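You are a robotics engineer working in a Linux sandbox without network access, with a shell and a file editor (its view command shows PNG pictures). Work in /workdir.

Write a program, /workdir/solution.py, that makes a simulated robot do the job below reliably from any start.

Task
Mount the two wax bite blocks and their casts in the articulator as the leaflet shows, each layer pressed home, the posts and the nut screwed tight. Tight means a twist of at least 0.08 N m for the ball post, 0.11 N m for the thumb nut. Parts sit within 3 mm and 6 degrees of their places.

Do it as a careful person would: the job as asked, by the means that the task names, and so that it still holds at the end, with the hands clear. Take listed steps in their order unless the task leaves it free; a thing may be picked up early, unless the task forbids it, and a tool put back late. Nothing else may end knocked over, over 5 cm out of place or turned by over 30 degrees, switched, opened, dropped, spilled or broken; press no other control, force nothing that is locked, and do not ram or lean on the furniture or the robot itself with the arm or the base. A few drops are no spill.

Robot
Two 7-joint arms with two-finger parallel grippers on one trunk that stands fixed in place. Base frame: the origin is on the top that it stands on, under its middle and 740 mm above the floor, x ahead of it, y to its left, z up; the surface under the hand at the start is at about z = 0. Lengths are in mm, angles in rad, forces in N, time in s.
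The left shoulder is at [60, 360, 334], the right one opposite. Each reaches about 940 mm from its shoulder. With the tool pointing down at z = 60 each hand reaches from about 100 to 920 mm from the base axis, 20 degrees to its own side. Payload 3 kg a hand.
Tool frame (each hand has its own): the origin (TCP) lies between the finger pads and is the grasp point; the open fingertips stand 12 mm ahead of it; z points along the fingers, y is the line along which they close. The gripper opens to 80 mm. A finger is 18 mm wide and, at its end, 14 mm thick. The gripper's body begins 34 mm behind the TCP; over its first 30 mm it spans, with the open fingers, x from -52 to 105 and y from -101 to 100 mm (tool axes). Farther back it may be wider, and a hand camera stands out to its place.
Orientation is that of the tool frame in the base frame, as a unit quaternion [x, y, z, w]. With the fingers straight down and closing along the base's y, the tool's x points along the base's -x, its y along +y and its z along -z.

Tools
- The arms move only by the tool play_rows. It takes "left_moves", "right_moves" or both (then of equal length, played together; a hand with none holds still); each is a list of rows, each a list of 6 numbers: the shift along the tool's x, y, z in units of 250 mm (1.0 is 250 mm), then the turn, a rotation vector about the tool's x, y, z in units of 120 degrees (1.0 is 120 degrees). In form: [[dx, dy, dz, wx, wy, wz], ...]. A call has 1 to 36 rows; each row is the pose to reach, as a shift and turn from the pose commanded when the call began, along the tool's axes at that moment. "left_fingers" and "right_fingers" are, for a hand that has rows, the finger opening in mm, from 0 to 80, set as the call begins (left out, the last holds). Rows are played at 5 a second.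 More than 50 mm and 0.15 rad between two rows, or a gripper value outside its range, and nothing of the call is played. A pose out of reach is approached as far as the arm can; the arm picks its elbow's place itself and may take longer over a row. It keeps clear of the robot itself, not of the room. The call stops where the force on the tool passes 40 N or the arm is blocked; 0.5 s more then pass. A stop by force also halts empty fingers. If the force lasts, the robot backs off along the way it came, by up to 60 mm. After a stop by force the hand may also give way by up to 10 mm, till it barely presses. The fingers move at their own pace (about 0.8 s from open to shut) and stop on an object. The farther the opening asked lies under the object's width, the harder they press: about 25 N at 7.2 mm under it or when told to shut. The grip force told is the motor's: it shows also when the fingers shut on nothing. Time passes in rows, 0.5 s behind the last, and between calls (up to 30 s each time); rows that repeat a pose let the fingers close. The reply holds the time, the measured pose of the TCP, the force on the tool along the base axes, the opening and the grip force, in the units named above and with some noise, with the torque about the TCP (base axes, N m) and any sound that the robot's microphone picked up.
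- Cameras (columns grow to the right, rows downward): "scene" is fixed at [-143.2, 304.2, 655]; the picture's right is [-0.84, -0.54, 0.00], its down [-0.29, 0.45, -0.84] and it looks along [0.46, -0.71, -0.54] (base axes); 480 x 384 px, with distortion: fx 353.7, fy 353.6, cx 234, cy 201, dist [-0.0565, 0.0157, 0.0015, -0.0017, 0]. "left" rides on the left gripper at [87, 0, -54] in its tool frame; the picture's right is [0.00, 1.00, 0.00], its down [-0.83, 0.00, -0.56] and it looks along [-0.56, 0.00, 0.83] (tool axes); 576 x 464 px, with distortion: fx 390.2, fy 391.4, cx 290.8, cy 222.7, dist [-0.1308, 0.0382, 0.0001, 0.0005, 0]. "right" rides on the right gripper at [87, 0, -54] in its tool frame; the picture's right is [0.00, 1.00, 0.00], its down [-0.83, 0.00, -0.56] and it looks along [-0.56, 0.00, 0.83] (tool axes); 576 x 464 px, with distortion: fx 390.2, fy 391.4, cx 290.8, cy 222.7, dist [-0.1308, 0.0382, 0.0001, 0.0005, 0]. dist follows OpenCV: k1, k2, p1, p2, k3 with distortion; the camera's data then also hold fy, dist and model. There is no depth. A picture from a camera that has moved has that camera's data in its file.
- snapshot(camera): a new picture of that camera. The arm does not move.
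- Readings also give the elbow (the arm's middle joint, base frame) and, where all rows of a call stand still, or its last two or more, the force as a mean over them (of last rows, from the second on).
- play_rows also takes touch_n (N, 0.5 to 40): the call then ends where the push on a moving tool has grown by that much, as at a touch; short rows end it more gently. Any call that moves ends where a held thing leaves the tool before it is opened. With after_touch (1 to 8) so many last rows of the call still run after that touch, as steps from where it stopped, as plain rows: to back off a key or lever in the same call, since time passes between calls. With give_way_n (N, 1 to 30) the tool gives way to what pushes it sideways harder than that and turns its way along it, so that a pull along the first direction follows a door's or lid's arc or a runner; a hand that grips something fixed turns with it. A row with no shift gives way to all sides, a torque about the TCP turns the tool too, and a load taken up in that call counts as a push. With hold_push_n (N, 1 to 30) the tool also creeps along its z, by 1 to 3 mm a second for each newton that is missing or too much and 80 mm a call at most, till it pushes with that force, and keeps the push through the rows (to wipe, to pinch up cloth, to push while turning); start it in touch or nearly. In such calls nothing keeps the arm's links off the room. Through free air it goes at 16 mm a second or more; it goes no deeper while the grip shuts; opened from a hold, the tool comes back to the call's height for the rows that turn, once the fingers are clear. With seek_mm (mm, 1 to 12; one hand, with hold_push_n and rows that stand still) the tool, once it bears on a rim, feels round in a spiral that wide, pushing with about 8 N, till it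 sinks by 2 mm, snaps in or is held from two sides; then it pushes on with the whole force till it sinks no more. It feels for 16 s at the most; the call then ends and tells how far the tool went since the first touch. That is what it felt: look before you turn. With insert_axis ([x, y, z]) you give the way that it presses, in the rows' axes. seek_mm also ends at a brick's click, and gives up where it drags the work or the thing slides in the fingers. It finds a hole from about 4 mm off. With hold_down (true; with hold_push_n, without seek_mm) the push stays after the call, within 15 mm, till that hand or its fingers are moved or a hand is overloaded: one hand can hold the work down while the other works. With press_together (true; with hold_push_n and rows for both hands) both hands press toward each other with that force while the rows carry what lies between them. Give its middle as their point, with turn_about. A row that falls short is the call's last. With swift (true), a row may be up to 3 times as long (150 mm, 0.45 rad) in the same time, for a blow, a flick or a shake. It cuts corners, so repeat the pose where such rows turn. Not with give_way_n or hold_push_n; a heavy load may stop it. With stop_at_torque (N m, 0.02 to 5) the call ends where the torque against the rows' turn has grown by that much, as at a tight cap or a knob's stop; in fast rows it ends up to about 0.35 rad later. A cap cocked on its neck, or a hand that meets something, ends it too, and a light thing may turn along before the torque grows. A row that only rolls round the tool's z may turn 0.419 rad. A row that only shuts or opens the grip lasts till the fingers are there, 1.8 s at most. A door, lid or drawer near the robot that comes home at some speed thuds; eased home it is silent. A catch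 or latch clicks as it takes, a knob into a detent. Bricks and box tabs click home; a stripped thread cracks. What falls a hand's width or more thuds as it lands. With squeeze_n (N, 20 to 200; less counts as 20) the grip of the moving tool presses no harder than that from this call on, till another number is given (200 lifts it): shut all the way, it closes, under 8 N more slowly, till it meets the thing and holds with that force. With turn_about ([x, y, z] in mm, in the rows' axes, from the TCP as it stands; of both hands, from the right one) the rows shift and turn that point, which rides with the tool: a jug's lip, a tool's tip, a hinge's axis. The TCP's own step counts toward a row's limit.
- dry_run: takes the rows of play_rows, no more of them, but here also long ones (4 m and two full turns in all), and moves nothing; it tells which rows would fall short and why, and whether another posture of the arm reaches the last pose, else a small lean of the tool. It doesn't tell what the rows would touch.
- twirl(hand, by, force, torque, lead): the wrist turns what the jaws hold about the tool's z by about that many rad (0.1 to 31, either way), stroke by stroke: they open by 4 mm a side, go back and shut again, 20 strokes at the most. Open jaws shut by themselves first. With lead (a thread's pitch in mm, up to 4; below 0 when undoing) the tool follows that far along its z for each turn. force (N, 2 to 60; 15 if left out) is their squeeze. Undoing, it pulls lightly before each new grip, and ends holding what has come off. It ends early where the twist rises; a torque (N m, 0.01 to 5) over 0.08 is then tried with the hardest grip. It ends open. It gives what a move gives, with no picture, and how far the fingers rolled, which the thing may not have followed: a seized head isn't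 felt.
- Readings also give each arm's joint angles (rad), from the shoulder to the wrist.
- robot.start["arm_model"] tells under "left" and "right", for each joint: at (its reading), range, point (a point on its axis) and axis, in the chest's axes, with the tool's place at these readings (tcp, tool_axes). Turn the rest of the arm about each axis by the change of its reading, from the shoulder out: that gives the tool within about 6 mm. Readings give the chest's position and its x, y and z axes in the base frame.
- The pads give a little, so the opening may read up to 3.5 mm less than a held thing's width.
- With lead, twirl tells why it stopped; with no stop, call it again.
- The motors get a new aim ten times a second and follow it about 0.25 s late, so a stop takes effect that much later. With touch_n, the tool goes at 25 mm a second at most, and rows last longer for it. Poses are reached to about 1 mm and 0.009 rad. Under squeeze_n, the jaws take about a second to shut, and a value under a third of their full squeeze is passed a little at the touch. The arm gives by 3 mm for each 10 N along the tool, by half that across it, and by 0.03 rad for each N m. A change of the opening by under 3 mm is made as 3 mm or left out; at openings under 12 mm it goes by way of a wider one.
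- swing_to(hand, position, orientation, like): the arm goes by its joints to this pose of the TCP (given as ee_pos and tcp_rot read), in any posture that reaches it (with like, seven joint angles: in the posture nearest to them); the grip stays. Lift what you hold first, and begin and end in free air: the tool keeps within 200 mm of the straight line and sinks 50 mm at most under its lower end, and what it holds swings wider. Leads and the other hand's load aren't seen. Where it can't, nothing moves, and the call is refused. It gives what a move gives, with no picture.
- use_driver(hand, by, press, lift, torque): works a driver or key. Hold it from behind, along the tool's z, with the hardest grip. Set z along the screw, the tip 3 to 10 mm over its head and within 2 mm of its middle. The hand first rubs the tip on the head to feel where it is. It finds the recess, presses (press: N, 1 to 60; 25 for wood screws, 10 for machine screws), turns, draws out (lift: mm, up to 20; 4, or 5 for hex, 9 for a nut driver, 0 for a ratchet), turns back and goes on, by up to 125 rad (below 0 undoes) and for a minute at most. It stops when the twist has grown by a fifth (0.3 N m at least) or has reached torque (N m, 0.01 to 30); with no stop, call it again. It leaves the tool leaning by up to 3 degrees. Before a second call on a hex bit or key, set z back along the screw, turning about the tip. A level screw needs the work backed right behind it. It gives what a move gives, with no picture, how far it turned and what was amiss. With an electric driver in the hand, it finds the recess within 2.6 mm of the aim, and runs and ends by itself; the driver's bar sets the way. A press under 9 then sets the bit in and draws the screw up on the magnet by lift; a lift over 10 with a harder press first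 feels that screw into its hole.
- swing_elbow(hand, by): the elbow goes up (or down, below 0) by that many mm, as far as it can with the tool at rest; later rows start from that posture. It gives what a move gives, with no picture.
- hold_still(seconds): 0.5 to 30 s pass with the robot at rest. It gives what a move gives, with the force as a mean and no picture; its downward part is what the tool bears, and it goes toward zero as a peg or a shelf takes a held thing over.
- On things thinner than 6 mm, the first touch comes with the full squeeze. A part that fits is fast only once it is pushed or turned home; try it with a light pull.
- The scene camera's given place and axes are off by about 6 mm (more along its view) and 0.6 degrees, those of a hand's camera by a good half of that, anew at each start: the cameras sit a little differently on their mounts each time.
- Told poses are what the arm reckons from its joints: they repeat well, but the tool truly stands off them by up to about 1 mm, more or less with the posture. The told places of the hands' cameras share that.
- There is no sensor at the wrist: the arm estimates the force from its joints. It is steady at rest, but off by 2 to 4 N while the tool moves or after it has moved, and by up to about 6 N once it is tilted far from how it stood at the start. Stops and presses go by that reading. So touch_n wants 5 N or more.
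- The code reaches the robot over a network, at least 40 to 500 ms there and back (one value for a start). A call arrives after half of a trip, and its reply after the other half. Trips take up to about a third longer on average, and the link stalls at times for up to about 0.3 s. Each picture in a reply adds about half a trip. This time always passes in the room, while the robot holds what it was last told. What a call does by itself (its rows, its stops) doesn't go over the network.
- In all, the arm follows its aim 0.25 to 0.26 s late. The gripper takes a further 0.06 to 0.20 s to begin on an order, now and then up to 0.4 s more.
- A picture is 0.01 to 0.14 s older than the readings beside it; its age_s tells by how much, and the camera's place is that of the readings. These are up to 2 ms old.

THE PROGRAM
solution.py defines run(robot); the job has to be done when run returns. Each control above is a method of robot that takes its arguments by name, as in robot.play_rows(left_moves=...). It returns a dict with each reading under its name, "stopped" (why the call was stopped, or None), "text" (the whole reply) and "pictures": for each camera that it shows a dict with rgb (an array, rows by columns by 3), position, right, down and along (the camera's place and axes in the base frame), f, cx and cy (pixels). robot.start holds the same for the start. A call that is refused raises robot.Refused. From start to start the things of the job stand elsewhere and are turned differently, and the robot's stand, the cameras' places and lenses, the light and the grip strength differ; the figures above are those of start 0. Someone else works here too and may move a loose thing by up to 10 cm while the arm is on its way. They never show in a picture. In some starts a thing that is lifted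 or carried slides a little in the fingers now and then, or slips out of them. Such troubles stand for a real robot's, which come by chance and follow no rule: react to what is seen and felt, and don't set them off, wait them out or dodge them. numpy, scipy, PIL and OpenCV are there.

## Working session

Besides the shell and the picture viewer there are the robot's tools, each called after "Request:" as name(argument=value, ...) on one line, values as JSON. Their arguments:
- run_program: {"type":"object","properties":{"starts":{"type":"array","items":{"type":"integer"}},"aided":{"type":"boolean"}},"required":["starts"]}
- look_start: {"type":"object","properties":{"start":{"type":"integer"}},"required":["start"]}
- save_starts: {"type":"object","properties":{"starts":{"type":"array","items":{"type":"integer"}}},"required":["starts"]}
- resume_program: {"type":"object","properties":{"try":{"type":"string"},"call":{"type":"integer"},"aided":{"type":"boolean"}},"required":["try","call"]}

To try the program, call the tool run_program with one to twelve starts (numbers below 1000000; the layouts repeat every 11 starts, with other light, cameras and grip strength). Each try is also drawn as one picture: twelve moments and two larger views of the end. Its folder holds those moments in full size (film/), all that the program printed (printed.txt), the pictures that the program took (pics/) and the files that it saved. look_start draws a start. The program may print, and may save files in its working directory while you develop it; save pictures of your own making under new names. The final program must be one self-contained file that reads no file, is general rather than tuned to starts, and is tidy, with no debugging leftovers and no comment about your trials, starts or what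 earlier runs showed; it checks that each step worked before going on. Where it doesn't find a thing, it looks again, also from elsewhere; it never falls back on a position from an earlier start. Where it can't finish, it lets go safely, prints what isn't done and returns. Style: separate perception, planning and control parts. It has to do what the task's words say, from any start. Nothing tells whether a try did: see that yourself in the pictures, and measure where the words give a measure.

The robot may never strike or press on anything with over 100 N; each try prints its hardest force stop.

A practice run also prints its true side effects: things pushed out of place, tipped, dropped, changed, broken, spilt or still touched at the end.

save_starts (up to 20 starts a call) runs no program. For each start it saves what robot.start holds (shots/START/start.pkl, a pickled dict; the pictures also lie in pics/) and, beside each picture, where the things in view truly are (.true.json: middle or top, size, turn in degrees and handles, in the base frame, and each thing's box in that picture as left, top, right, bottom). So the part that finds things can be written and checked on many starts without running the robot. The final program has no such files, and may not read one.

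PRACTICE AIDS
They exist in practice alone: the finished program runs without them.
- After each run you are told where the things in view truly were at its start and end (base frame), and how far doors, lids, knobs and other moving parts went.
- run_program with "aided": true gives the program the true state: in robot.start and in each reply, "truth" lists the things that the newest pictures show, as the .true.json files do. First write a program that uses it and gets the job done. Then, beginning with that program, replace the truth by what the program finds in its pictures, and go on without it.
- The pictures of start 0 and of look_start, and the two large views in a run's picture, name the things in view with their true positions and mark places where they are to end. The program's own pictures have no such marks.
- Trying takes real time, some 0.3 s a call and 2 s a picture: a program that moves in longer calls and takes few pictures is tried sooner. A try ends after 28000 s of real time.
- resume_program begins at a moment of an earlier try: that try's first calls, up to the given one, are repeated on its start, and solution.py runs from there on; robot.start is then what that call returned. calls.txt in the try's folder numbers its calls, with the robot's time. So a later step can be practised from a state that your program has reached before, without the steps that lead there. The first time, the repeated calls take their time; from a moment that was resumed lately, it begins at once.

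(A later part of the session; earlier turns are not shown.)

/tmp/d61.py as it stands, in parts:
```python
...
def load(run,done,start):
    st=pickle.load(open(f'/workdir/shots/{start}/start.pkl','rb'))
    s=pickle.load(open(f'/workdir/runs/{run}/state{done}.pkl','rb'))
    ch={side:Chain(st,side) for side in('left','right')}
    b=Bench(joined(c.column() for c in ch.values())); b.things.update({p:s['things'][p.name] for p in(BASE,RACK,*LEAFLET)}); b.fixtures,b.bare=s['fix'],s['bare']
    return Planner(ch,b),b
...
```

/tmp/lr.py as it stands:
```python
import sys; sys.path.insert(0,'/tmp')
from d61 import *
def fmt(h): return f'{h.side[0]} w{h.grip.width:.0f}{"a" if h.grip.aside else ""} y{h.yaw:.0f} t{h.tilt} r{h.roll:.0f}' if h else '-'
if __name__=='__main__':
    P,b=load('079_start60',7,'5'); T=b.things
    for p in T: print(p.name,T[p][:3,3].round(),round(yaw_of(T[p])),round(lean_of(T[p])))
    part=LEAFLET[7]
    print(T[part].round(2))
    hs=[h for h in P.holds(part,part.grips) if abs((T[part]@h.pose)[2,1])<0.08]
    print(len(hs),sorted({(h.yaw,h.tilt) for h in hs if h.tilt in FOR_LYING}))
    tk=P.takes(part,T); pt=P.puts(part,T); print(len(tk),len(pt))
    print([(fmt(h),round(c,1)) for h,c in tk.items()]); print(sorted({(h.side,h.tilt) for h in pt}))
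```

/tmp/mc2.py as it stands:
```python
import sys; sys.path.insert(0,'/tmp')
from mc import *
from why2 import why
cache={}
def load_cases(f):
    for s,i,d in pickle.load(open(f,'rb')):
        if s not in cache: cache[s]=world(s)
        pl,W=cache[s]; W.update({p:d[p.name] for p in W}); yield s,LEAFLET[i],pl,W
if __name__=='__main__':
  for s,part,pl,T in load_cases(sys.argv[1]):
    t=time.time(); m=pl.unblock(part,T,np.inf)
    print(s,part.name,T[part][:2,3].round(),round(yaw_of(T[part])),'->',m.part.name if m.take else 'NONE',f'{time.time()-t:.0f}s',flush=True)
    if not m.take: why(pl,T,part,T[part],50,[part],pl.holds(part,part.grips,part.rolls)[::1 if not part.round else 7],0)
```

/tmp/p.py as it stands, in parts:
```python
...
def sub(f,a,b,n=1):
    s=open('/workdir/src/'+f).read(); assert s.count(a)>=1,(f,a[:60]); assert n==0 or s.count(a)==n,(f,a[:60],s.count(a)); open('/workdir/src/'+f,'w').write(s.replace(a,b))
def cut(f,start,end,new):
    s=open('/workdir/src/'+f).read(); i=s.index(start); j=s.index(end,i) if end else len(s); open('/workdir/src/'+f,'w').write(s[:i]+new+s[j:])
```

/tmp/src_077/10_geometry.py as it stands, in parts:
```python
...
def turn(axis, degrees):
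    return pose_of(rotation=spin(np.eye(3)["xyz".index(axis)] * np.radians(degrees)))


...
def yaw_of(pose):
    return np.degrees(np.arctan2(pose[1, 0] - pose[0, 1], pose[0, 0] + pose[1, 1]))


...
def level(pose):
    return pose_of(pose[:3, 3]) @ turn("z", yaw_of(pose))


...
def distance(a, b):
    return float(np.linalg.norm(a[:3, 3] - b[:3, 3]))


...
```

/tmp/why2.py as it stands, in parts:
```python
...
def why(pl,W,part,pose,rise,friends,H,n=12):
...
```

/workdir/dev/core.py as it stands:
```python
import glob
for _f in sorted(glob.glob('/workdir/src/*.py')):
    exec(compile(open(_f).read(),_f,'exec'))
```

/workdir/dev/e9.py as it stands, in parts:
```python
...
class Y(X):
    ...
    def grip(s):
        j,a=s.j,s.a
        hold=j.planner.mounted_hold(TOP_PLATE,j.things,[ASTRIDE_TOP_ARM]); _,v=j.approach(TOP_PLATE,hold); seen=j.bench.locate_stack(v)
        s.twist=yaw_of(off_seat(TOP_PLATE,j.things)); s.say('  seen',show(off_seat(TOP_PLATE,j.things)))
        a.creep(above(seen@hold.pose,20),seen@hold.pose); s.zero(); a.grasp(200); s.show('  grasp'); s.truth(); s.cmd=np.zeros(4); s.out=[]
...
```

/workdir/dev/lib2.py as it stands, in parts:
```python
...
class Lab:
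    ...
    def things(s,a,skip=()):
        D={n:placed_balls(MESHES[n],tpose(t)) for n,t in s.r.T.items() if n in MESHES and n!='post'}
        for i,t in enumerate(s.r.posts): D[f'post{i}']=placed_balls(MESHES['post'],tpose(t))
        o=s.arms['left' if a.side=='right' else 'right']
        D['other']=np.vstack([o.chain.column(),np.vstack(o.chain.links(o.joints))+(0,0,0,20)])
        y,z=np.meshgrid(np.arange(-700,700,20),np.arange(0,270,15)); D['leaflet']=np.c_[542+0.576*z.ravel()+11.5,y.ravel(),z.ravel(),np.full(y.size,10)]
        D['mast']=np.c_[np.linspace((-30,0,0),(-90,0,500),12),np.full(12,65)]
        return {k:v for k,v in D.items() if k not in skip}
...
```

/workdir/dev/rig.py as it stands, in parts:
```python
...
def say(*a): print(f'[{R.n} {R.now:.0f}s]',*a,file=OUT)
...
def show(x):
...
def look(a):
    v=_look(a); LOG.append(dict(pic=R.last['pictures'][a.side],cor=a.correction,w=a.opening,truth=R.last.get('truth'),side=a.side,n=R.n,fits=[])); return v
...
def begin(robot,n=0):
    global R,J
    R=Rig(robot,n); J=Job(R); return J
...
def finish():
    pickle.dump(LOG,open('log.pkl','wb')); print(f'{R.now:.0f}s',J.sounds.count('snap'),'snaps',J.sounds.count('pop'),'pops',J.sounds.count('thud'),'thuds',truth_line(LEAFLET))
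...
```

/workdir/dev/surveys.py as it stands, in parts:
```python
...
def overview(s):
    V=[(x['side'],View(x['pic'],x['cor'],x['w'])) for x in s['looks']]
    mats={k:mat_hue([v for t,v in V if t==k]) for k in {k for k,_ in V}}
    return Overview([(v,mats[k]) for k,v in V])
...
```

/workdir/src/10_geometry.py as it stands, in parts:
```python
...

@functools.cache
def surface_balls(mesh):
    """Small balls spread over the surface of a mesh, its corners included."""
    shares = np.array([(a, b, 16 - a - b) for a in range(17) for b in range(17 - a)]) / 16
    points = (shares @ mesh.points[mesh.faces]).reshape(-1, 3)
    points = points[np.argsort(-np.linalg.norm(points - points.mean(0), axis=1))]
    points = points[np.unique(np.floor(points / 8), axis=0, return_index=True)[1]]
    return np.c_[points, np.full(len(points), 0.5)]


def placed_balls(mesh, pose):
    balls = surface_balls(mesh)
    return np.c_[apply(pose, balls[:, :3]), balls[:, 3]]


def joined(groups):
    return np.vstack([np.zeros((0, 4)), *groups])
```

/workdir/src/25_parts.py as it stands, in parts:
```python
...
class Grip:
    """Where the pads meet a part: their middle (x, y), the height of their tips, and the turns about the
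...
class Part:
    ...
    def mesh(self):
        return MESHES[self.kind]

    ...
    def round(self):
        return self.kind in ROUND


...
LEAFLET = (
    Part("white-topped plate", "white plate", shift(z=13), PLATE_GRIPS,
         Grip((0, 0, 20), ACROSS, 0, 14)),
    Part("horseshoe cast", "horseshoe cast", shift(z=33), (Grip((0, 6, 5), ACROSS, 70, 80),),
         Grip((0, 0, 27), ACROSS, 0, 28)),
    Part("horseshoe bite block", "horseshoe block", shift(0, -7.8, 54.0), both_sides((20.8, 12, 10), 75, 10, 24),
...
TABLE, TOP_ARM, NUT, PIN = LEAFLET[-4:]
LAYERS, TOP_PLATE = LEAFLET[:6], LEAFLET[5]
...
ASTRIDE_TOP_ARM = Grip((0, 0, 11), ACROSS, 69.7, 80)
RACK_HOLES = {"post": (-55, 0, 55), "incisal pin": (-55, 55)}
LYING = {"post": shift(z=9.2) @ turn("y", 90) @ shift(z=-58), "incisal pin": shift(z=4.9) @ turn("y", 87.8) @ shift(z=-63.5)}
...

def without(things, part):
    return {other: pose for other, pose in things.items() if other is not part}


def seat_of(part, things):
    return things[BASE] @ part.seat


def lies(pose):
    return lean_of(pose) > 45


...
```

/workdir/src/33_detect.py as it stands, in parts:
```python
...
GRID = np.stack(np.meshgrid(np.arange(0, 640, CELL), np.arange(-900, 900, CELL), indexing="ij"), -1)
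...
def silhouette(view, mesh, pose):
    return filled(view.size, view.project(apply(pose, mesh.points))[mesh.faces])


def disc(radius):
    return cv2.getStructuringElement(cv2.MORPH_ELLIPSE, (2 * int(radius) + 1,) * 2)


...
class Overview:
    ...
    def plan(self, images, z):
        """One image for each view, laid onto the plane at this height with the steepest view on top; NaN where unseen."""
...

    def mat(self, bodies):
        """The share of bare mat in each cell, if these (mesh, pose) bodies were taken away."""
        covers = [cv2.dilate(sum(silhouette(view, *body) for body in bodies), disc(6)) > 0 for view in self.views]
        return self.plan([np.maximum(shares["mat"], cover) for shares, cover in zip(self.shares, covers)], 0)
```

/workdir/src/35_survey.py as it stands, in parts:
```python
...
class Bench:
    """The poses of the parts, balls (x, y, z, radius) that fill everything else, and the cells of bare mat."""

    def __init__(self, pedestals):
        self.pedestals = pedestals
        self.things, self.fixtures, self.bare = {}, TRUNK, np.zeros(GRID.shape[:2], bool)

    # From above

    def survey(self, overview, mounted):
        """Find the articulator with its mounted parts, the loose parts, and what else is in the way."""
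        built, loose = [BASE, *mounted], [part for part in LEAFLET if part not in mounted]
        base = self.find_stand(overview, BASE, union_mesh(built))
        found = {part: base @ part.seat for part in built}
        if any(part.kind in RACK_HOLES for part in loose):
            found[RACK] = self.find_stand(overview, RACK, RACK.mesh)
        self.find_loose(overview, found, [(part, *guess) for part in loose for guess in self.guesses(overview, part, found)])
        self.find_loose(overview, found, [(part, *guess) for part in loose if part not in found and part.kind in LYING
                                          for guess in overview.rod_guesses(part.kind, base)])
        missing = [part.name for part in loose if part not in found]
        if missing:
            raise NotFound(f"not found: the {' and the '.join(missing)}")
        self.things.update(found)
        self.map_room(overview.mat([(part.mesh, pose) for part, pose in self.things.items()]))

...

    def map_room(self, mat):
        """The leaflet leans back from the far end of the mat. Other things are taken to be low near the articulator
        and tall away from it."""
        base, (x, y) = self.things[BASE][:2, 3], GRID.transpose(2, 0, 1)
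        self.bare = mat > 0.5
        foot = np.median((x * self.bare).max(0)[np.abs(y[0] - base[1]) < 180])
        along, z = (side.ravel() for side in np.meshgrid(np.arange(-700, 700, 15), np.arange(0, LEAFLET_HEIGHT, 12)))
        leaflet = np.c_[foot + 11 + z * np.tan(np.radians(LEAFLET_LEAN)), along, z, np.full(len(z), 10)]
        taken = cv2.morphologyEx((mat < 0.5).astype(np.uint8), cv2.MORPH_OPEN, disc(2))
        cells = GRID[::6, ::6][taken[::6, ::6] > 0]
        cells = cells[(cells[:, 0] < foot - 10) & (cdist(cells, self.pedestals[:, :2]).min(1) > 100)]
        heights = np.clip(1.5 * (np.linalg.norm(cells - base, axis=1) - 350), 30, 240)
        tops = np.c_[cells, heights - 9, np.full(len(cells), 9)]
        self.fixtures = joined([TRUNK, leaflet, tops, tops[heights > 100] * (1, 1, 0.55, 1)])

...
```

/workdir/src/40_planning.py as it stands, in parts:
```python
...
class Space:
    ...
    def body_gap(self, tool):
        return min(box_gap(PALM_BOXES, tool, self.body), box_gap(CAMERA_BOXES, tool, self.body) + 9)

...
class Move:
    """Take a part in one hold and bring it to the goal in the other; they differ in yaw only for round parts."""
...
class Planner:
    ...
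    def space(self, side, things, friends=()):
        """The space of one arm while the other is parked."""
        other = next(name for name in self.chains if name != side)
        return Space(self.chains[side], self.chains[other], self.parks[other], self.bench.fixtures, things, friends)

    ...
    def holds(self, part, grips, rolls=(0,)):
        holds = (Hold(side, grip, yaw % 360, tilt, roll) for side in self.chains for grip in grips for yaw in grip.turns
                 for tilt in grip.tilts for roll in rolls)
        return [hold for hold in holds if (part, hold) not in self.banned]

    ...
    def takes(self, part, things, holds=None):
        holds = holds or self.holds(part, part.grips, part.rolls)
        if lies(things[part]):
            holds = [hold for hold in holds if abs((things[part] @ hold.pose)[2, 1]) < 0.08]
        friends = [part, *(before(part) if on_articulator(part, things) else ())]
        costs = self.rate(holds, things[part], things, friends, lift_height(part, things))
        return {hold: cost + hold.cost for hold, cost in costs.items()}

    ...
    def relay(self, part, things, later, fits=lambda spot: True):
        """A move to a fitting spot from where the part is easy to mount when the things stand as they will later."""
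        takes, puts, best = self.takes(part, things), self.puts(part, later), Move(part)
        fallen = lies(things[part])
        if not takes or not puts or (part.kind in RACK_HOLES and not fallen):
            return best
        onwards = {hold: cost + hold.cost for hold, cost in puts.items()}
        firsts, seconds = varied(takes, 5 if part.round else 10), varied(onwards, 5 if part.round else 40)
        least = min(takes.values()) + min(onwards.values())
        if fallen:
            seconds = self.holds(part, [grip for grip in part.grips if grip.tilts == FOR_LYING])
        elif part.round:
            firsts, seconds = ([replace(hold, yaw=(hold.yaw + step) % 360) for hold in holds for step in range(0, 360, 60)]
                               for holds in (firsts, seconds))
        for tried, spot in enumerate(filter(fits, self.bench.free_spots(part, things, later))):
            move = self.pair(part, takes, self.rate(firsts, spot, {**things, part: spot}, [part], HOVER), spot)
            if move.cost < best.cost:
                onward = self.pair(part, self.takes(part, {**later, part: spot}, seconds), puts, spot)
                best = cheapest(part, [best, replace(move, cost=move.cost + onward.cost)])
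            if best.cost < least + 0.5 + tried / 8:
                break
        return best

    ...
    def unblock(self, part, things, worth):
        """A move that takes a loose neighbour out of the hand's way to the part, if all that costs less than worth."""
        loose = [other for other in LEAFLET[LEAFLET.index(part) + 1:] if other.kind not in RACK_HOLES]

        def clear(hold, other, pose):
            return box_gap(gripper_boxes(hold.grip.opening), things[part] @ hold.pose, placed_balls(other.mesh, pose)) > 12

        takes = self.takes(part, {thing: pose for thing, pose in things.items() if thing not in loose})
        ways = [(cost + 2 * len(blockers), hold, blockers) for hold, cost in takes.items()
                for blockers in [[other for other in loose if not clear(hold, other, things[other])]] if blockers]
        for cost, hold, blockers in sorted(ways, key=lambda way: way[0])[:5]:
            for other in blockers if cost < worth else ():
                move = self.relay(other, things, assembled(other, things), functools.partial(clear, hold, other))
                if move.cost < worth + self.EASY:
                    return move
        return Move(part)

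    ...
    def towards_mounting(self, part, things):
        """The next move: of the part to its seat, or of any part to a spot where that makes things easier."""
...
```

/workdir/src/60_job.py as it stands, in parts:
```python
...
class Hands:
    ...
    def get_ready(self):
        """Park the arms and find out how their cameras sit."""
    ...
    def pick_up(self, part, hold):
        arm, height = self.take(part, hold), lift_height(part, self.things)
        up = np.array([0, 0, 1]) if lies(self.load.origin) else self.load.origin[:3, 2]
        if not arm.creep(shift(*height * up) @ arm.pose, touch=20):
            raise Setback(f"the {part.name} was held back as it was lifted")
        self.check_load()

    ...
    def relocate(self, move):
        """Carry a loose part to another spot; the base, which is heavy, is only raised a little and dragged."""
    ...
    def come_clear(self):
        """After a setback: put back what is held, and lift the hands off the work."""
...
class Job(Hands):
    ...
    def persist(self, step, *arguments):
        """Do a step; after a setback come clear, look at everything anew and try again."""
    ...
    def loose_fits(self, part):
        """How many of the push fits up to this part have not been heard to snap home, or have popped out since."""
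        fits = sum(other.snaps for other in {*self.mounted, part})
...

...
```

```bash
cd /workdir; cat > /tmp/e1.py <<'E'
import sys; sys.path.insert(0,'/tmp')
from p import *
sub('25_parts.py','''def without(things, part):''','''@functools.cache
def pinches(part):
    """Rough grips for tight places: across a layer in any direction in which its sides do not slant too much."""
    corners, grips = cv2.convexHull(part.mesh.points[:, :2].astype(np.float32))[:, 0], []
    rim = np.linspace(corners, np.roll(corners, 1, 0), 50).reshape(-1, 2)
    for yaw, aside in itertools.product(range(0, 180, 15), (-9, 0, 9)) if part in LAYERS else ():
        axes = turn("z", yaw)[:2, :2]
        along, across = (rim @ axes).T
        middle = (along.min() + along.max()) / 2 + aside
        sides, first, last = (np.quantile(across[np.abs(along - middle - offset) < reach], (0, 1))
                              for offset, reach in ((0, 9), (-8, 1), (8, 1)))
        if np.ptp(sides) < 73 and np.abs(last - first).max() / 16 < PINCH_SLANT:
            grips.append(Grip((*axes @ (middle, sides.mean()), 7), (yaw, yaw + 180), np.ptp(sides), min(80, np.ptp(sides) + 12),
                              2.0, True, tilts=(0, -14, -26, -31, 18, 33, 47, 53)))
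    return grips


def without(things, part):''')
sub('25_parts.py','''RACK_HOLES = {''','''PINCH_SLANT = 0.5
RACK_HOLES = {''')
E
python /tmp/e1.py; cat > /tmp/mc3.py <<'E'
import sys; sys.path.insert(0,'/tmp')
from mc2 import *
import core
G={}
for sl in(0.4,0.55,0.7):
    core.PINCH_SLANT=sl; pinches.cache_clear(); G[sl]={p:pinches(p) for p in LAYERS}; print(sl,[len(g) for g in G[sl].values()])
for s,part,pl,T in load_cases(sys.argv[1]):
    if part not in LAYERS: continue
    tk=pl.takes(part,T,pl.holds(part,G[0.7][part]))
    print(s,part.kind[:3],T[part][:2,3].round(),[sum(h.grip in G[sl][part] for h in tk) for sl in G],end=' | ',flush=True)
E
export OMP_NUM_THREADS=1 OPENBLAS_NUM_THREADS=1; (timeout 570 python /tmp/mc3.py /tmp/mcA.pkl > /tmp/a.txt &) ; timeout 570 python /tmp/mc3.py /tmp/mcB.pkl > /tmp/b.txt; sleep 8; cat /tmp/a.txt; tail -1 /tmp/b.txt
```

```text
0.4 [24, 11, 9, 9, 19, 24]
0.55 [32, 16, 20, 20, 26, 32]
0.7 [36, 22, 28, 28, 32, 36]
11 whi [ 178. -380.] [7, 11, 12] | 12 pal [ 219. -250.] [1, 3, 6] | 12 pal [ 133. -259.] [0, 1, 1] | 12 pal [ 147. -257.] [2, 4, 4] | 12 pal [ 151. -267.] [0, 1, 1] | 12 pal [ 138. -273.] [0, 0, 0] | 12 pal [ 138. -254.] [1, 3, 3] | 12 hor [340.  42.] [142, 142, 255] | 12 hor [349.  47.] [153, 153, 246] | 13 pal [ 130. -263.] [0, 0, 1] | 13 pal [ 112. -253.] [0, 0, 3] | 13 pal [ 232. -302.] [3, 6, 8] | 13 pal [ 119. -252.] [1, 5, 6] | 13 pal [ 127. -262.] [0, 0, 1] | 13 pal [ 131. -262.] [0, 0, 1] | 13 hor [289. -52.] [193, 262, 382] | 13 hor [260. -59.] [165, 211, 318] | 14 pal [ 269. -296.] [0, 3, 3] | 14 pal [ 174. -339.] [0, 0, 3] | 14 pal [ 157. -296.] [0, 0, 5] | 14 pal [ 148. -273.] [5, 13, 24] | 14 pal [ 135. -250.] [15, 36, 48] | 14 hor [323.  39.] [153, 192, 309] | 14 hor [369. -46.] [154, 216, 317] | 15 whi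 [ 172. -408.] [7, 11, 12] | 16 pal [ 136. -272.] [6, 10, 15] | 16 pal [ 107. -252.] [5, 9, 18] | 16 pal [ 124. -258.] [7, 12, 21] | 17 pal [ 157. -295.] [7, 9, 9] | 17 pal [ 139. -278.] [0, 0, 1] | 17 pal [ 175. -332.] [1, 5, 6] | 17 pal [ 173. -336.] [1, 3, 4] | 17 hor [345.  34.] [131, 153, 264] | 17 hor [282. -70.] [137, 175, 289] | 18 pal [ 115. -260.] [0, 0, 2] | 18 hor [265. -54.] [140, 199, 316] | 19 whi [ 185. -377.] [20, 26, 28] | 19 hor [ 376. -298.] [113, 144, 239] | 20 pal [ 173. -310.] [1, 3, 10] | 20 pal [ 150. -283.] [5, 8, 10] | 20 pal [ 151. -293.] [2, 4, 4] | 20 hor [257. -11.] [173, 204, 308] | 21 pal [ 136. -264.] [2, 6, 12] | 21 pal [  94. -239.] [8, 13, 24] | 21 pal [ 101. -243.] [8, 14, 25] | 21 pal [ 101. -248.] [2, 3, 13] | 21 pal [ 159. -277.] [3, 4, 8] | 21 pal [  94. -247.] [1, 2, 12] | 
```

```bash
cd /workdir; cat > /tmp/e1.py <<'E'
import sys; sys.path.insert(0,'/tmp')
from p import *
sub('25_parts.py','''PINCH_SLANT = 0.5
''','')
sub('25_parts.py','''        if np.ptp(sides) < 73 and np.abs(last - first).max() / 16 < PINCH_SLANT:
            grips.append(Grip((*axes @ (middle, sides.mean()), 7), (yaw, yaw + 180), np.ptp(sides), min(80, np.ptp(sides) + 12),
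                              2.0, True, tilts=(0, -14, -26, -31, 18, 33, 47, 53)))
''','''        width, slant = np.ptp(sides), np.abs(last - first).max() / 16
        if width < 73 and slant < 0.7:
            grips.append(Grip((*axes @ (middle, sides.mean()), 7), (yaw, yaw + 180), width, min(80, width + 12),
                              1.5 + 6 * slant ** 2, True, tilts=(0, -14, -26, -31, 18, 33, 47, 53)))
''')
sub('40_planning.py','''        holds = holds or self.holds(part, part.grips, part.rolls)
        if lies(things[part]):
''','''        """Costs of the holds with which the part can be taken; pinches count only where no proper grip has room."""
        if holds is None:
            return (self.takes(part, things, self.holds(part, part.grips, part.rolls))
                    or self.takes(part, things, self.holds(part, pinches(part))))
        if lies(things[part]):
''')
sub('40_planning.py','''(part.kind in RACK_HOLES and not fallen):''','''(part is PIN and not fallen):''')
sub('40_planning.py','''        loose = [other for other in LEAFLET[LEAFLET.index(part) + 1:] if other.kind not in RACK_HOLES]
''','''        loose = [other for other in LEAFLET[LEAFLET.index(part) + 1:] if other is not PIN and (other.kind != "post" or worth > 9)]
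''')
E
python /tmp/e1.py; cat > solution.py <<'E'
import sys; sys.path.insert(0,'/workdir/dev')
from rig import *
def run(robot):
    j=begin(robot)
    try:
        j.get_ready(); j.mounted+=LEAFLET[:3]; j.sounds+=['snap']*3; j.survey(j.mounted)
        pickle.dump(dict(n=0,things={k.name:v for k,v in j.things.items()},fix=j.bench.fixtures,bare=j.bench.bare,arms={k:(a.correction,a.mat) for k,a in j.arms.items()},sounds=j.sounds,off=0),open('state3.pkl','wb'))
        for part in LEAFLET[3:4]:
            j.persist(j.mount,part); j.mounted.append(part); j.loose_before=j.loose_fits(part)
    except Exception: traceback.print_exc(file=OUT); print(traceback.format_exc()[-400:])
    finally: finish()
E
grep -n "" runs/083_start100/calls.txt | sed -n 118,140p
```

```text
118:118 221.8 s play_rows
119:119 222.9 s play_rows
120:120 224.7 s play_rows
121:121 227.9 s play_rows
122:122 228.2 s snapshot
123:123 233.6 s play_rows
124:124 234.5 s dry_run
125:125 237.9 s swing_to
126:126 242.2 s swing_to
127:127 244.9 s play_rows
128:128 245.2 s dry_run
129:129 245.5 s snapshot
130:130 249.4 s play_rows
131:131 251.2 s play_rows
132:132 252.8 s play_rows
133:133 257.1 s swing_to
134:134 257.4 s snapshot
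135:135 259.5 s swing_to
136:136 259.8 s snapshot
137:137 262.6 s swing_to
138:138 262.9 s snapshot
139:139 264.9 s swing_to
140:140 267.6 s swing_to
```

Request:
resume_program(try="083_start100", call=140, aided=true)

```text
start 100: the program ran to its end; ended at 584 s after 127 calls; force stops 0; side effects: none; picture: runs/084_start100/film.png
truly, at the start (base frame, mm): articulator base middle [254.0, -170.0, 12.0], turned -93.0 degrees; articulator top arm middle [475.0, -162.0, 9.0], turned 0.0 degrees; incisal pin middle [399.0, -375.0, 69.0], turned -78.0 degrees; white-topped mounting plate middle [216.0, -39.0, 13.0], turned -92.0 degrees; horseshoe master cast middle [317.0, -34.0, 14.0], turned -95.0 degrees; horseshoe bite block middle [418.0, -25.0, 10.0], turned -84.0 degrees; palate bite block middle [205.0, -299.0, 10.0], turned -110.0 degrees; keyed master cast middle [321.0, -295.0, 13.0], turned -88.0 degrees; blue-topped mounting plate middle [410.0, -295.0, 19.0], turned -89.0 degrees; ball post middle [295.0, -397.0, 64.0], turned 102.0 degrees; ball post middle [349.0, -386.0, 64.0], turned 102.0 degrees; incisal table middle [150.0, 20.0, 7.0], turned 93.0 degrees; thumb nut middle [430.0, 44.0, 8.0], turned 108.0 degrees; bite leaflet middle [642.0, -160.0, 133.0], turned -90.0 degrees; post holder middle [349.0, -386.0, 17.0], turned -78.0 degrees; orange towel middle [251.0, -583.0, 18.0], its own corners [[272.0, -569.0, 3.0], [321.0, -685.0, 12.0], [185.0, -613.0, 6.0], [235.0, -440.0, 3.0]], 34% lying open
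truly, at the end (base frame, mm): articulator base middle [254.0, -170.0, 12.0], turned -93.0 degrees; articulator top arm middle [475.0, -162.0, 9.0], turned 0.0 degrees; incisal pin middle [399.0, -375.0, 69.0], turned -78.0 degrees; white-topped mounting plate middle [259.0, -171.0, 26.0], turned -93.0 degrees; horseshoe master cast middle [258.0, -170.0, 47.0], turned -93.0 degrees; horseshoe bite block middle [252.0, -170.0, 64.0], turned -93.0 degrees; palate bite block middle [187.0, -377.0, 10.0], turned -118.0 degrees; keyed master cast middle [321.0, -295.0, 13.0], turned -88.0 degrees; blue-topped mounting plate middle [410.0, -295.0, 19.0], turned -89.0 degrees; ball post middle [295.0, -397.0, 64.0], turned 102.0 degrees; ball post middle [349.0, -386.0, 64.0], turned 102.0 degrees; incisal table middle [150.0, 20.0, 7.0], turned 93.0 degrees; thumb nut middle [430.0, 44.0, 8.0], turned 108.0 degrees; orange towel middle [251.0, -583.0, 18.0], its own corners [[272.0, -569.0, 3.0], [321.0, -685.0, 12.0], [185.0, -613.0, 6.0], [235.0, -440.0, 3.0]], 34% lying open; post holder middle [349.0, -386.0, 17.0], turned -78.0 degrees
Trying again: there is no room to take the palate bite block and put it on.
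Trying again: there is no room to take the palate bite block and put it on.
Trying again: there is no room to take the palate bite block and put it on.
Trying again: there is no room to take the palate bite block and put it on.
Trying again: there is no room to take the palate bite block and put it on.
Trying again: there is no room to take the palate bite block and put it on.
Trying again: there is no room to take the palate bite block and put it on.
art]),'loose',j.loose_fits(part))
                            ~~~~~~^^^^^^^^
  File "/workdir/src/60_job.py", line 268, in mount
    self.put_on(self.bring(part))
                ~~~~~~~~~~^^^^^^
  File "/workdir/src/60_job.py", line 297, in bring
    raise Setback(f"there is no room to take the {part.name} and put it on")
core.Setback: there is no room to take the palate bite block and put it on

583s 3 snaps 0 pops 0 thuds whip 1,0,-0 y0 | horc -0,-0,-0 y0 | horb 0,-1,-0 y0 | palb 209,-55,-74 y-25 | keyc 121,69,-87 y5 | blup 117,157,-108 y4 | posp 161,37,-7 | posp 261,37,-7 | inct -184,-51,-13 | topa -22,215,-120 y93 | thun -223,160,-136 | incp 197,219,-20 t3
```

```bash
cd /workdir; cat > /tmp/d100.py <<'E'
import sys,time; sys.path.insert(0,'/tmp')
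from why2 import *
P,b=load('084_start100',3,'1'); T=b.things; part=LEAFLET[3]
print(T[part][:3,3].round(),yaw_of(T[part]))
T2={p:q for p,q in T.items() if p not in LEAFLET[4:11]}
print(len(P.takes(part,T2)))
why(P,T2,part,T[part],50,[part],P.holds(part,pinches(part)),0)
sp=P.space('left',T2,[part])
H=[h for h in P.holds(part,pinches(part)) if h.side=='left' and sp.body_gap(T[part]@h.pose)>3]
why(P,T2,part,T[part],50,[part],H,10)
F=b.fixtures; c=F[(F[:,3]==9)&(np.linalg.norm(F[:,:2]-T[part][:2,3],axis=1)<120)]; print(c[:,:3].round().astype(int).tolist())
E
python /tmp/d100.py
```

```text
[ 187. -374.   -1.] -118.05194054409006
0
   l w50 y345 t-31 r0     strain 0.2 F clutter -7, body -6, floor 7
   l w50 y165 t47 r0      strain 0.3 F clutter -8, H post holder -2, body 5 fingerlow 5.9 tcp [ 201. -363.   21.]
   l w50 y165 t53 r0      strain 0.3 F clutter -8, H post holder -4, F post holder 3 fingerlow 5.9 tcp [ 201. -363.   20.]
   l w49 y330 t-26 r0     strain 0.1 F clutter -14, H post holder 11, body 11 fingerlow 5.8 tcp [ 205. -367.   21.]
   l w49 y330 t-31 r0     strain 0.2 F clutter -14, floor 7, H post holder 8 fingerlow 5.8 tcp [ 205. -367.   21.]
   l w49 y150 t47 r0      strain 0.2 F clutter -17, H post holder -1, H clutter 1 fingerlow 5.9 tcp [ 205. -366.   21.]
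   l w49 y150 t53 r0      strain 0.2 F clutter -19, H post holder -4, H clutter -2 fingerlow 5.9 tcp [ 206. -366.   20.]
   l w59 y75 t53 r0       strain inf F clutter -20, H clutter -19, H post holder 2 fingerlow 5.9 tcp [ 188. -370.   20.]
   l w65 y315 t-31 r0     strain 0.1 F clutter -22, H post holder 3, body 5 fingerlow 5.9 tcp [ 191. -383.   21.]
   l w65 y135 t53 r0      strain 0.2 F clutter -22, H clutter -4, H post holder -0 fingerlow 5.9 tcp [ 192. -382.   20.]
   l w60 y270 t-31 r0     strain inf F clutter -23, H clutter -17, H post holder -11 fingerlow 5.9 tcp [ 190. -376.   21.]
[[108, -456, 21], [120, -468, 21], [120, -456, 21], [120, -444, 21], [132, -480, 21], [132, -468, 21], [132, -456, 21], [132, -444, 21], [132, -432, 21], [144, -480, 21], [144, -468, 21], [144, -456, 21], [144, -444, 21], [144, -432, 21], [144, -420, 21], [156, -480, 21], [156, -468, 21], [156, -456, 21], [156, -444, 21], [156, -432, 21], [156, -420, 21], [156, -408, 21], [168, -492, 21], [168, -480, 21], [168, -468, 21], [168, -456, 21], [168, -444, 21], [168, -432, 21], [168, -420, 21], [168, -408, 21], [180, -492, 21], [180, -480, 21], [180, -468, 21], [180, -456, 21], [180, -444, 21], [180, -432, 21], [180, -420, 21], [192, -492, 21], [192, -480, 21], [192, -468, 21], [192, -456, 21], [192, -444, 21], [192, -432, 21], [204, -492, 21], [204, -480, 21], [204, -468, 21], [204, -456, 21], [204, -444, 21], [204, -432, 21], [204, -420, 21], [216, -480, 21], [216, -468, 21], [216, -456, 21], [216, -444, 21], [216, -432, 21], [216, -420, 21], [216, -408, 21], [228, -480, 21], [228, -468, 21], [228, -456, 21], [228, -444, 21], [228, -432, 21], [228, -420, 21], [228, -408, 21], [240, -480, 21], [240, -468, 21], [240, -456, 21], [240, -444, 21], [240, -432, 21], [240, -420, 21], [240, -408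, 21], [252, -468, 21], [252, -456, 21], [252, -444, 21], [252, -432, 21], [252, -420, 21], [252, -408, 21], [264, -456, 21], [264, -444, 21], [264, -432, 21], [264, -420, 21], [264, -408, 21], [276, -444, 21], [276, -432, 21], [288, -432, 21]]
```

```bash
cd /workdir; cat > /tmp/pv.py <<'E'
import sys; sys.path.insert(0,'/workdir/dev')
from surveys import *
S=pickle.load(open('/tmp/surveys.pkl','rb'))
pick=[next(s for s in S if int(s['run'].split('start')[1])%11==k and s['done']==0) for k in(1,4,7)]
rows=[]
for s in pick:
    O=overview(s); rgb=np.dstack([O.plan([v.rgb[...,c].astype(np.float32) for v in O.views],0) for c in range(3)])
    g=np.nan_to_num(O.plan([sh['grey'] for sh in O.shares],0)); 
    rows.append(np.hstack([np.nan_to_num(rgb)[:,:640],np.dstack([g*255]*3)[:,:640]]))
cv2.imwrite('/tmp/pv.png',np.vstack(rows)[...,::-1].clip(0,255).astype(np.uint8))
E
python /tmp/pv.py
```

```text
(no output)
```

View /tmp/pv.png

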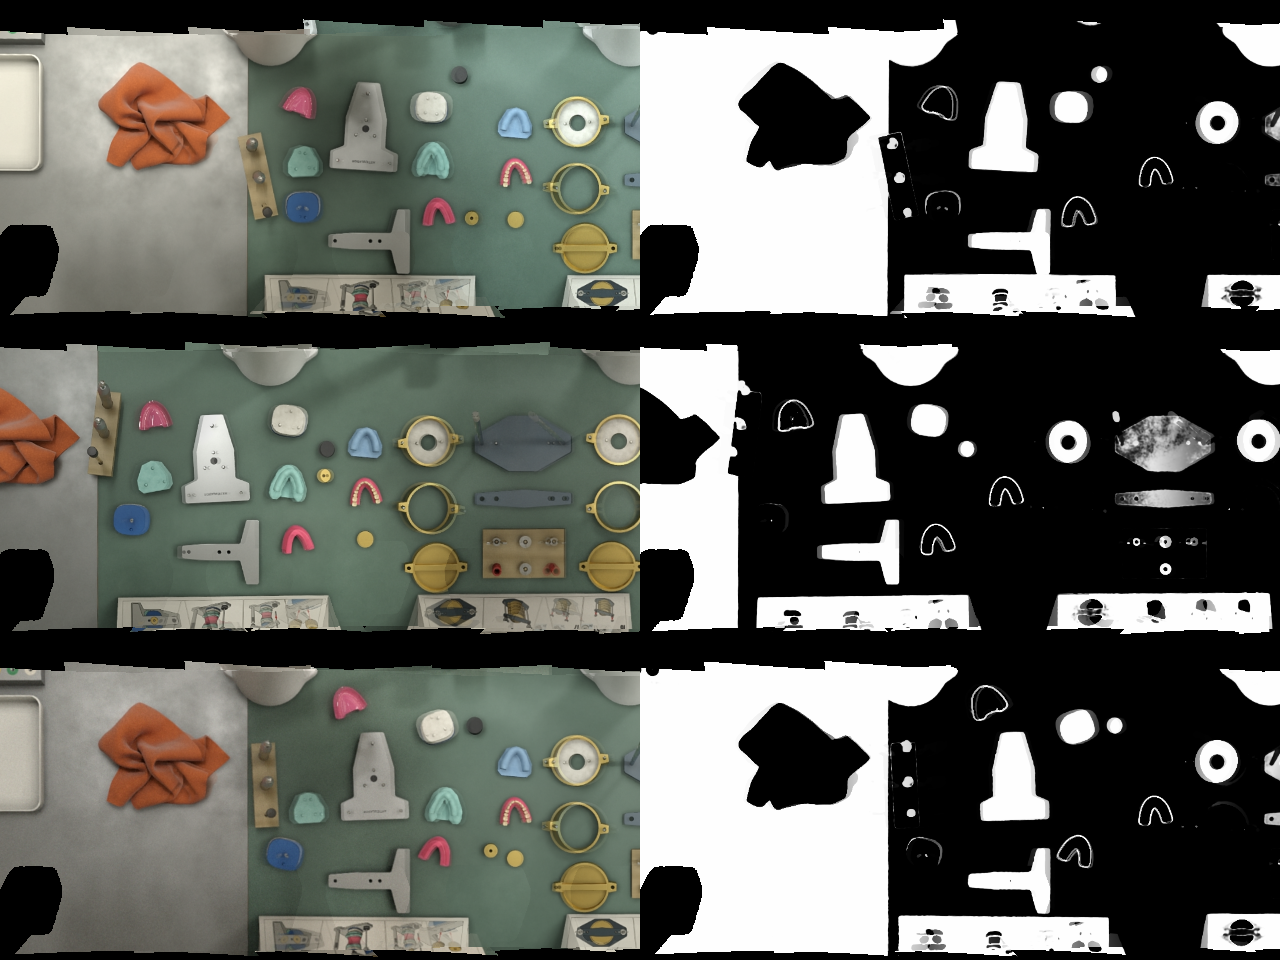

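```bash
cd /workdir; cat > /tmp/e1.py <<'E'
import sys; sys.path.insert(0,'/tmp')
from p import *
cut('33_detect.py','    def mat(self, bodies):',None,'') if 0 else None
s=open('/workdir/src/33_detect.py').read(); i=s.index('    def mat(self, bodies):')
s=s[:i]+'''    def ground(self, bodies):
        """The share of bare mat, or of grey table close beside it, in each cell if these (mesh, pose) bodies were gone."""
        mat, grey = (self.plan([shares[hue] for shares in self.shares], 0) for hue in ("mat", "grey"))
        y = GRID[0, :, 1]
        first, last = y[(mat > 0.5).mean(0) > 0.1][[0, -1]]
        beside = np.maximum(first - y, y - last)
        covers = [cv2.dilate(sum(silhouette(view, *body) for body in bodies), disc(6)) > 0 for view in self.views]
        return np.maximum(mat + grey * ((beside > -4) & (beside < 120)), self.plan([np.float32(cover) for cover in covers], 0))
'''
open('/workdir/src/33_detect.py','w').write(s)
sub('35_survey.py','overview.mat([','overview.ground([')
sub('35_survey.py','def map_room(self, mat):','def map_room(self, ground):')
sub('35_survey.py','self.bare = mat > 0.5','self.bare = ground > 0.5')
sub('35_survey.py','(mat < 0.5).astype','(ground < 0.5).astype')
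sub('35_survey.py','and the cells of bare mat."""','and the cells of bare ground."""')
E
python /tmp/e1.py; cat > /tmp/d100.py <<'E'
import sys,time; sys.path.insert(0,'/tmp')
from why2 import *
import surveys
P,b=load('084_start100',3,'1'); T=b.things; part=LEAFLET[3]
L=pickle.load(open('runs/084_start100/log.pkl','rb')); S=[x for x in L if abs(x['pic']['position'][2]-450)<20][:6]
O=surveys.overview(dict(looks=S)); b.survey(O,list(LEAFLET[:3]))
im=np.dstack([b.bare*np.uint8(120)]*3)
for f in b.fixtures[b.fixtures[:,3]==9]: cv2.circle(im,(int((f[1]+900)/2),int(f[0]/2)),2,(0,0,255),-1)
cv2.imwrite('/tmp/pv.png',im)
for i in range(5):
    t=time.time(); m=P.towards_mounting(part,T)
    print(m.part.name,round(m.cost,1),fmt(m.take),fmt(m.put),None if m.goal is None else m.goal[:3,3].round(),round(time.time()-t,1),'s')
    if not m.take or distance(m.goal,seat_of(part,T))<1: break
    T[m.part]=m.goal
E
python /tmp/d100.py
```

```text
keyed cast 1.3 l w58 y0 t0 r0 l w58 y0 t0 r0 [220. -20.   0.] 7.3 s
first ball post 1.0 l w18 y210 t-14 r0 l w18 y150 t-14 r0 [280.  40.   0.] 14.2 s
palate bite block 7.6 l w56 y330 t-31 r0 l w56 y330 t-31 r0 [400. -20.   0.] 6.9 s
palate bite block 0.0 l w62 y90 t0 r0 l w62 y90 t0 r0 [ 252. -169.   73.] 3.6 s
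```

View /tmp/pv.png

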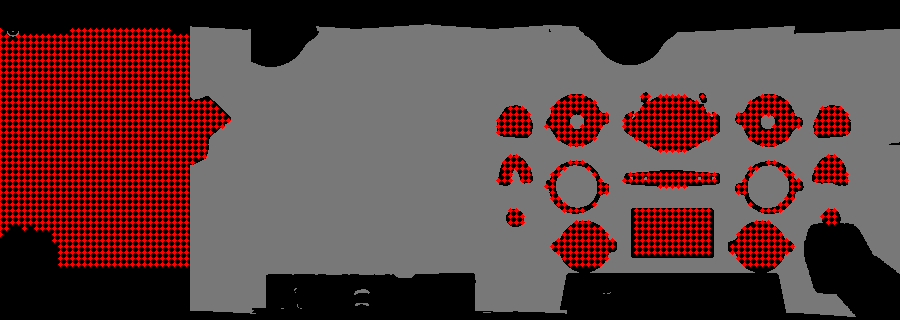

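```bash
cd /workdir; cat > /tmp/e1.py <<'E'
import sys; sys.path.insert(0,'/tmp')
from p import *
sub('33_detect.py','"""The share of bare mat, or of grey table close beside it, in each cell if these (mesh, pose) bodies were gone."""','"""The shares of bare mat and of grey table close beside it in each cell, if these (mesh, pose) bodies were gone."""')
sub('33_detect.py','''        return np.maximum(mat + grey * ((beside > -4) & (beside < 120)), self.plan([np.float32(cover) for cover in covers], 0))
''','''        return np.maximum(mat, self.plan([np.float32(cover) for cover in covers], 0)), grey * ((beside > -4) & (beside < 120))
''')
sub('35_survey.py','self.map_room(overview.ground([','self.map_room(*overview.ground([')
sub('35_survey.py','def map_room(self, ground):','def map_room(self, mat, table):')
sub('35_survey.py','self.bare = ground > 0.5','self.bare = mat > 0.5')
sub('35_survey.py','(ground < 0.5).astype','(mat + table < 0.5).astype')
sub('35_survey.py','and the cells of bare ground."""','and the cells of bare mat."""')
E
python /tmp/e1.py; python /tmp/d100.py; cat > solution.py <<'E'
import sys; sys.path.insert(0,'/workdir/dev')
from rig import *
def run(robot):
    j=begin(robot)
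    try:
        j.get_ready(); j.mounted+=LEAFLET[:3]; j.sounds+=['snap']*3; j.survey(j.mounted)
        for part in LEAFLET[3:4]:
            j.persist(j.mount,part); j.mounted.append(part); j.loose_before=j.loose_fits(part)
        j.survey(j.mounted); say('post',show(j.things[LEAFLET[6]]),show(j.things[LEAFLET[7]]))
        j.pick_up(LEAFLET[6],j.planner.towards_mounting(LEAFLET[6],j.things).take); j.come_clear()
        # slanted pinches on the keyed cast
        part=LEAFLET[4]
        for want in(0.45,0.58,0.68):
            tk=j.planner.takes(part,j.things,j.planner.holds(part,pinches(part)))
            h=min((h for h in tk if h.tilt in(33,-26)),key=lambda h:abs(((h.grip.cost-1.5)/6)**.5-want)*10+tk[h]-h.cost)
            say('PINCH',((h.grip.cost-1.5)/6)**.5,h.grip.point,R.T.get(part.kind))
            try: j.relocate(Move(part,0,h,h,level(j.things[part])))
            except Setback: j.come_clear(); j.survey(j.mounted)
            j.arms[h.side].look(); say('AFTER',R.T.get(part.kind))
    except Exception: traceback.print_exc(file=OUT); print(traceback.format_exc()[-400:])
    finally: finish()
E
```

```text
keyed cast 1.3 l w58 y0 t0 r0 l w58 y0 t0 r0 [220. -20.   0.] 6.8 s
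first ball post 1.0 l w18 y210 t-14 r0 l w18 y150 t-14 r0 [280.  40.   0.] 14.1 s
palate bite block 7.6 l w56 y330 t-31 r0 l w56 y330 t-31 r0 [400. -20.   0.] 6.6 s
palate bite block 0.0 l w62 y90 t0 r0 l w62 y90 t0 r0 [ 252. -169.   73.] 3.4 s
```

Request:
resume_program(try="083_start100", call=140, aided=true)

```text
start 100: the program ran to its end; ended at 573 s after 132 calls; force stops 0; side effects: none; picture: runs/085_start100/film.png
truly, at the start (base frame, mm): articulator base middle [254.0, -170.0, 12.0], turned -93.0 degrees; articulator top arm middle [475.0, -162.0, 9.0], turned 0.0 degrees; incisal pin middle [399.0, -375.0, 69.0], turned -78.0 degrees; white-topped mounting plate middle [216.0, -39.0, 13.0], turned -92.0 degrees; horseshoe master cast middle [317.0, -34.0, 14.0], turned -95.0 degrees; horseshoe bite block middle [418.0, -25.0, 10.0], turned -84.0 degrees; palate bite block middle [205.0, -299.0, 10.0], turned -110.0 degrees; keyed master cast middle [321.0, -295.0, 13.0], turned -88.0 degrees; blue-topped mounting plate middle [410.0, -295.0, 19.0], turned -89.0 degrees; ball post middle [295.0, -397.0, 64.0], turned 102.0 degrees; ball post middle [349.0, -386.0, 64.0], turned 102.0 degrees; incisal table middle [150.0, 20.0, 7.0], turned 93.0 degrees; thumb nut middle [430.0, 44.0, 8.0], turned 108.0 degrees; bite leaflet middle [642.0, -160.0, 133.0], turned -90.0 degrees; post holder middle [349.0, -386.0, 17.0], turned -78.0 degrees; orange towel middle [251.0, -583.0, 18.0], its own corners [[272.0, -569.0, 3.0], [321.0, -685.0, 12.0], [185.0, -613.0, 6.0], [235.0, -440.0, 3.0]], 34% lying open
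truly, at the end (base frame, mm): articulator base middle [254.0, -170.0, 12.0], turned -93.0 degrees; articulator top arm middle [475.0, -162.0, 9.0], turned 0.0 degrees; incisal pin middle [399.0, -375.0, 69.0], turned -78.0 degrees; white-topped mounting plate middle [259.0, -171.0, 26.0], turned -93.0 degrees; horseshoe master cast middle [258.0, -170.0, 47.0], turned -93.0 degrees; horseshoe bite block middle [252.0, -170.0, 64.0], turned -93.0 degrees; palate bite block middle [189.0, -413.0, 10.0], turned -68.0 degrees; keyed master cast middle [228.0, -8.0, 13.0], turned -88.0 degrees; blue-topped mounting plate middle [410.0, -295.0, 19.0], turned -89.0 degrees; ball post middle [160.0, -40.0, 58.0], turned -100.0 degrees; ball post middle [349.0, -386.0, 64.0], turned 102.0 degrees; incisal table middle [150.0, 20.0, 7.0], turned 93.0 degrees; thumb nut middle [430.0, 44.0, 8.0], turned 108.0 degrees; orange towel middle [251.0, -583.0, 18.0], its own corners [[272.0, -569.0, 3.0], [321.0, -685.0, 12.0], [185.0, -613.0, 6.0], [235.0, -440.0, 3.0]], 34% lying open
Trying again: the fingers did not close on the palate bite block as they should.

  File "/workdir/dev/rig.py", line 24, in g
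    o=f(self,*a,**k)
  File "/workdir/src/60_job.py", line 127, in survey
    self.bench.survey(self.overview(260, -60), mounted)
    ~~~~~~~~~~~~~~~~~^^^^^^^^^^^^^^^^^^^^^^^^^^^^^^^^^^
  File "/workdir/src/35_survey.py", line 109, in survey
    raise NotFound(f"not found: the {' and the '.join(missing)}")
core.NotFound: not found: the second ball post

572s 3 snaps 0 pops 0 thuds whip 1,0,-0 y0 | horc -0,-0,-0 y0 | horb 0,-1,-0 y0 | palb 247,-51,-74 y25 | keyc -161,-38,-87 y5 | blup 117,157,-108 y4 | posp 161,37,-7 | posp -75,-170,-13 | inct -184,-51,-13 | topa -22,215,-120 y93 | thun -223,160,-136 | incp 197,219,-20 t3
```

```bash
cd /workdir; grep -v "fit locate\|fit camera\|inspect" runs/085_start100/trace.txt | cut -c1-200 | sed "s/'name.*'centre'//; s/'size.*'yaw'/yaw/" | tail -62
```

```text
[29 308s] towards_mounting palate bite block . -> <keyed cast 1.3 l w58 y0 t0 r0 > l w58 y0 t0 r0 @[230.  -10.    0.  -88.3   0. ]>
[29 308s] take keyed cast l w58 y0 t0 r0
[37 341s]    grasp w=58.5 f=34.4
[38 345s] set_down [230.  -10.    0.  -88.3   0. ] l w58 y0 t0 r0
[43 351s]      fit measure_held s=0.79 n=453 d=[ 0.8 -0.3 -0.2 -0.   0.   0.1]
[50 363s]    press over floor 6.7:0(0) 5.5:0(1) 4.3:0(1) 3.8:3(1) 3.4:4(2) 3.4:12(4)
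[53 370s] towards_mounting palate bite block . -> <first ball post 1.0 l w18 y210 t-14 r0 > l w18 y110 t-14 r0 @[160. -40.   0.   0.   0.]>
[53 370s] take first ball post l w18 y210 t-14 r0
[62 402s]    grasp w=17.0 f=34.6
[63 406s] set_down [160. -40.   0.   0.   0.] l w18 y110 t-14 r0
[68 420s]      fit measure_held s=0.87 n=206 d=[ 1.1  0.2 -0.4  0.3 -0.1 -0. ]
[75 432s]    press over floor 7.4:-1(1) 6.3:-1(0) 5.1:-1(0) 4.0:-0(0) 3.9:3(1) 4.0:7(1)
[78 439s] towards_mounting palate bite block . -> <palate bite block 6.8 l w49 y330 t-26 r0 > l w49 y330 t-26 r0 @[ 320.   -10.     0.  -163.4    0. ]>
[78 439s] take palate bite block l w49 y330 t-26 r0
[87 478s]    grasp w=0.4 f=35.1
[87 478s] SETBACK the fingers did not close on the palate bite block as they should
[87 478s] come_clear
[89 483s] survey (white-topped plate, horseshoe cast, horseshoe bite block)
[104 507s] SETBACK not found: the second ball post
[118 539s] SETBACK not found: the second ball post
[132 572s] SETBACK not found: the second ball post
Traceback (most recent call last):
  File "/workdir/src/60_job.py", line 251, in persist
    return step(*arguments)
  File "/workdir/dev/rig.py", line 84, in mount
    say('=====',part.name); _mount(j,part); say('TRUE',truth_line([*j.mounted,part]),'loose',j.loose_fits(part))
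                            ~~~~~~^^^^^^^^
  File "/workdir/src/60_job.py", line 268, in mount
    self.put_on(self.bring(part))
                ~~~~~~~~~~^^^^^^
  File "/workdir/src/60_job.py", line 295, in bring
    self.relocate(move)
    ~~~~~~~~~~~~~^^^^^^
  File "/workdir/src/60_job.py", line 195, in relocate
    self.pick_up(move.part, move.take)
    ~~~~~~~~~~~~^^^^^^^^^^^^^^^^^^^^^^
  File "/workdir/src/60_job.py", line 149, in pick_up
    arm, height = self.take(part, hold), lift_height(part, self.things)
                  ~~~~~~~~~^^^^^^^^^^^^
  File "/workdir/dev/rig.py", line 24, in g
    o=f(self,*a,**k)
  File "/workdir/src/60_job.py", line 144, in take
    raise Setback(f"the fingers did not close on the {part.name} as they should")
core.Setback: the fingers did not close on the palate bite block as they should

During handling of the above exception, another exception occurred:

Traceback (most recent call last):
  File "solution.py", line 8, in run
    j.persist(j.mount,part); j.mounted.append(part); j.loose_before=j.loose_fits(part)
    ~~~~~~~~~^^^^^^^^^^^^^^
  File "/workdir/src/60_job.py", line 257, in persist
    self.survey(self.mounted)
    ~~~~~~~~~~~^^^^^^^^^^^^^^
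  File "/workdir/dev/rig.py", line 24, in g
    o=f(self,*a,**k)
  File "/workdir/src/60_job.py", line 127, in survey
    self.bench.survey(self.overview(260, -60), mounted)
    ~~~~~~~~~~~~~~~~~^^^^^^^^^^^^^^^^^^^^^^^^^^^^^^^^^^
  File "/workdir/src/35_survey.py", line 109, in survey
    raise NotFound(f"not found: the {' and the '.join(missing)}")
core.NotFound: not found: the second ball post
```

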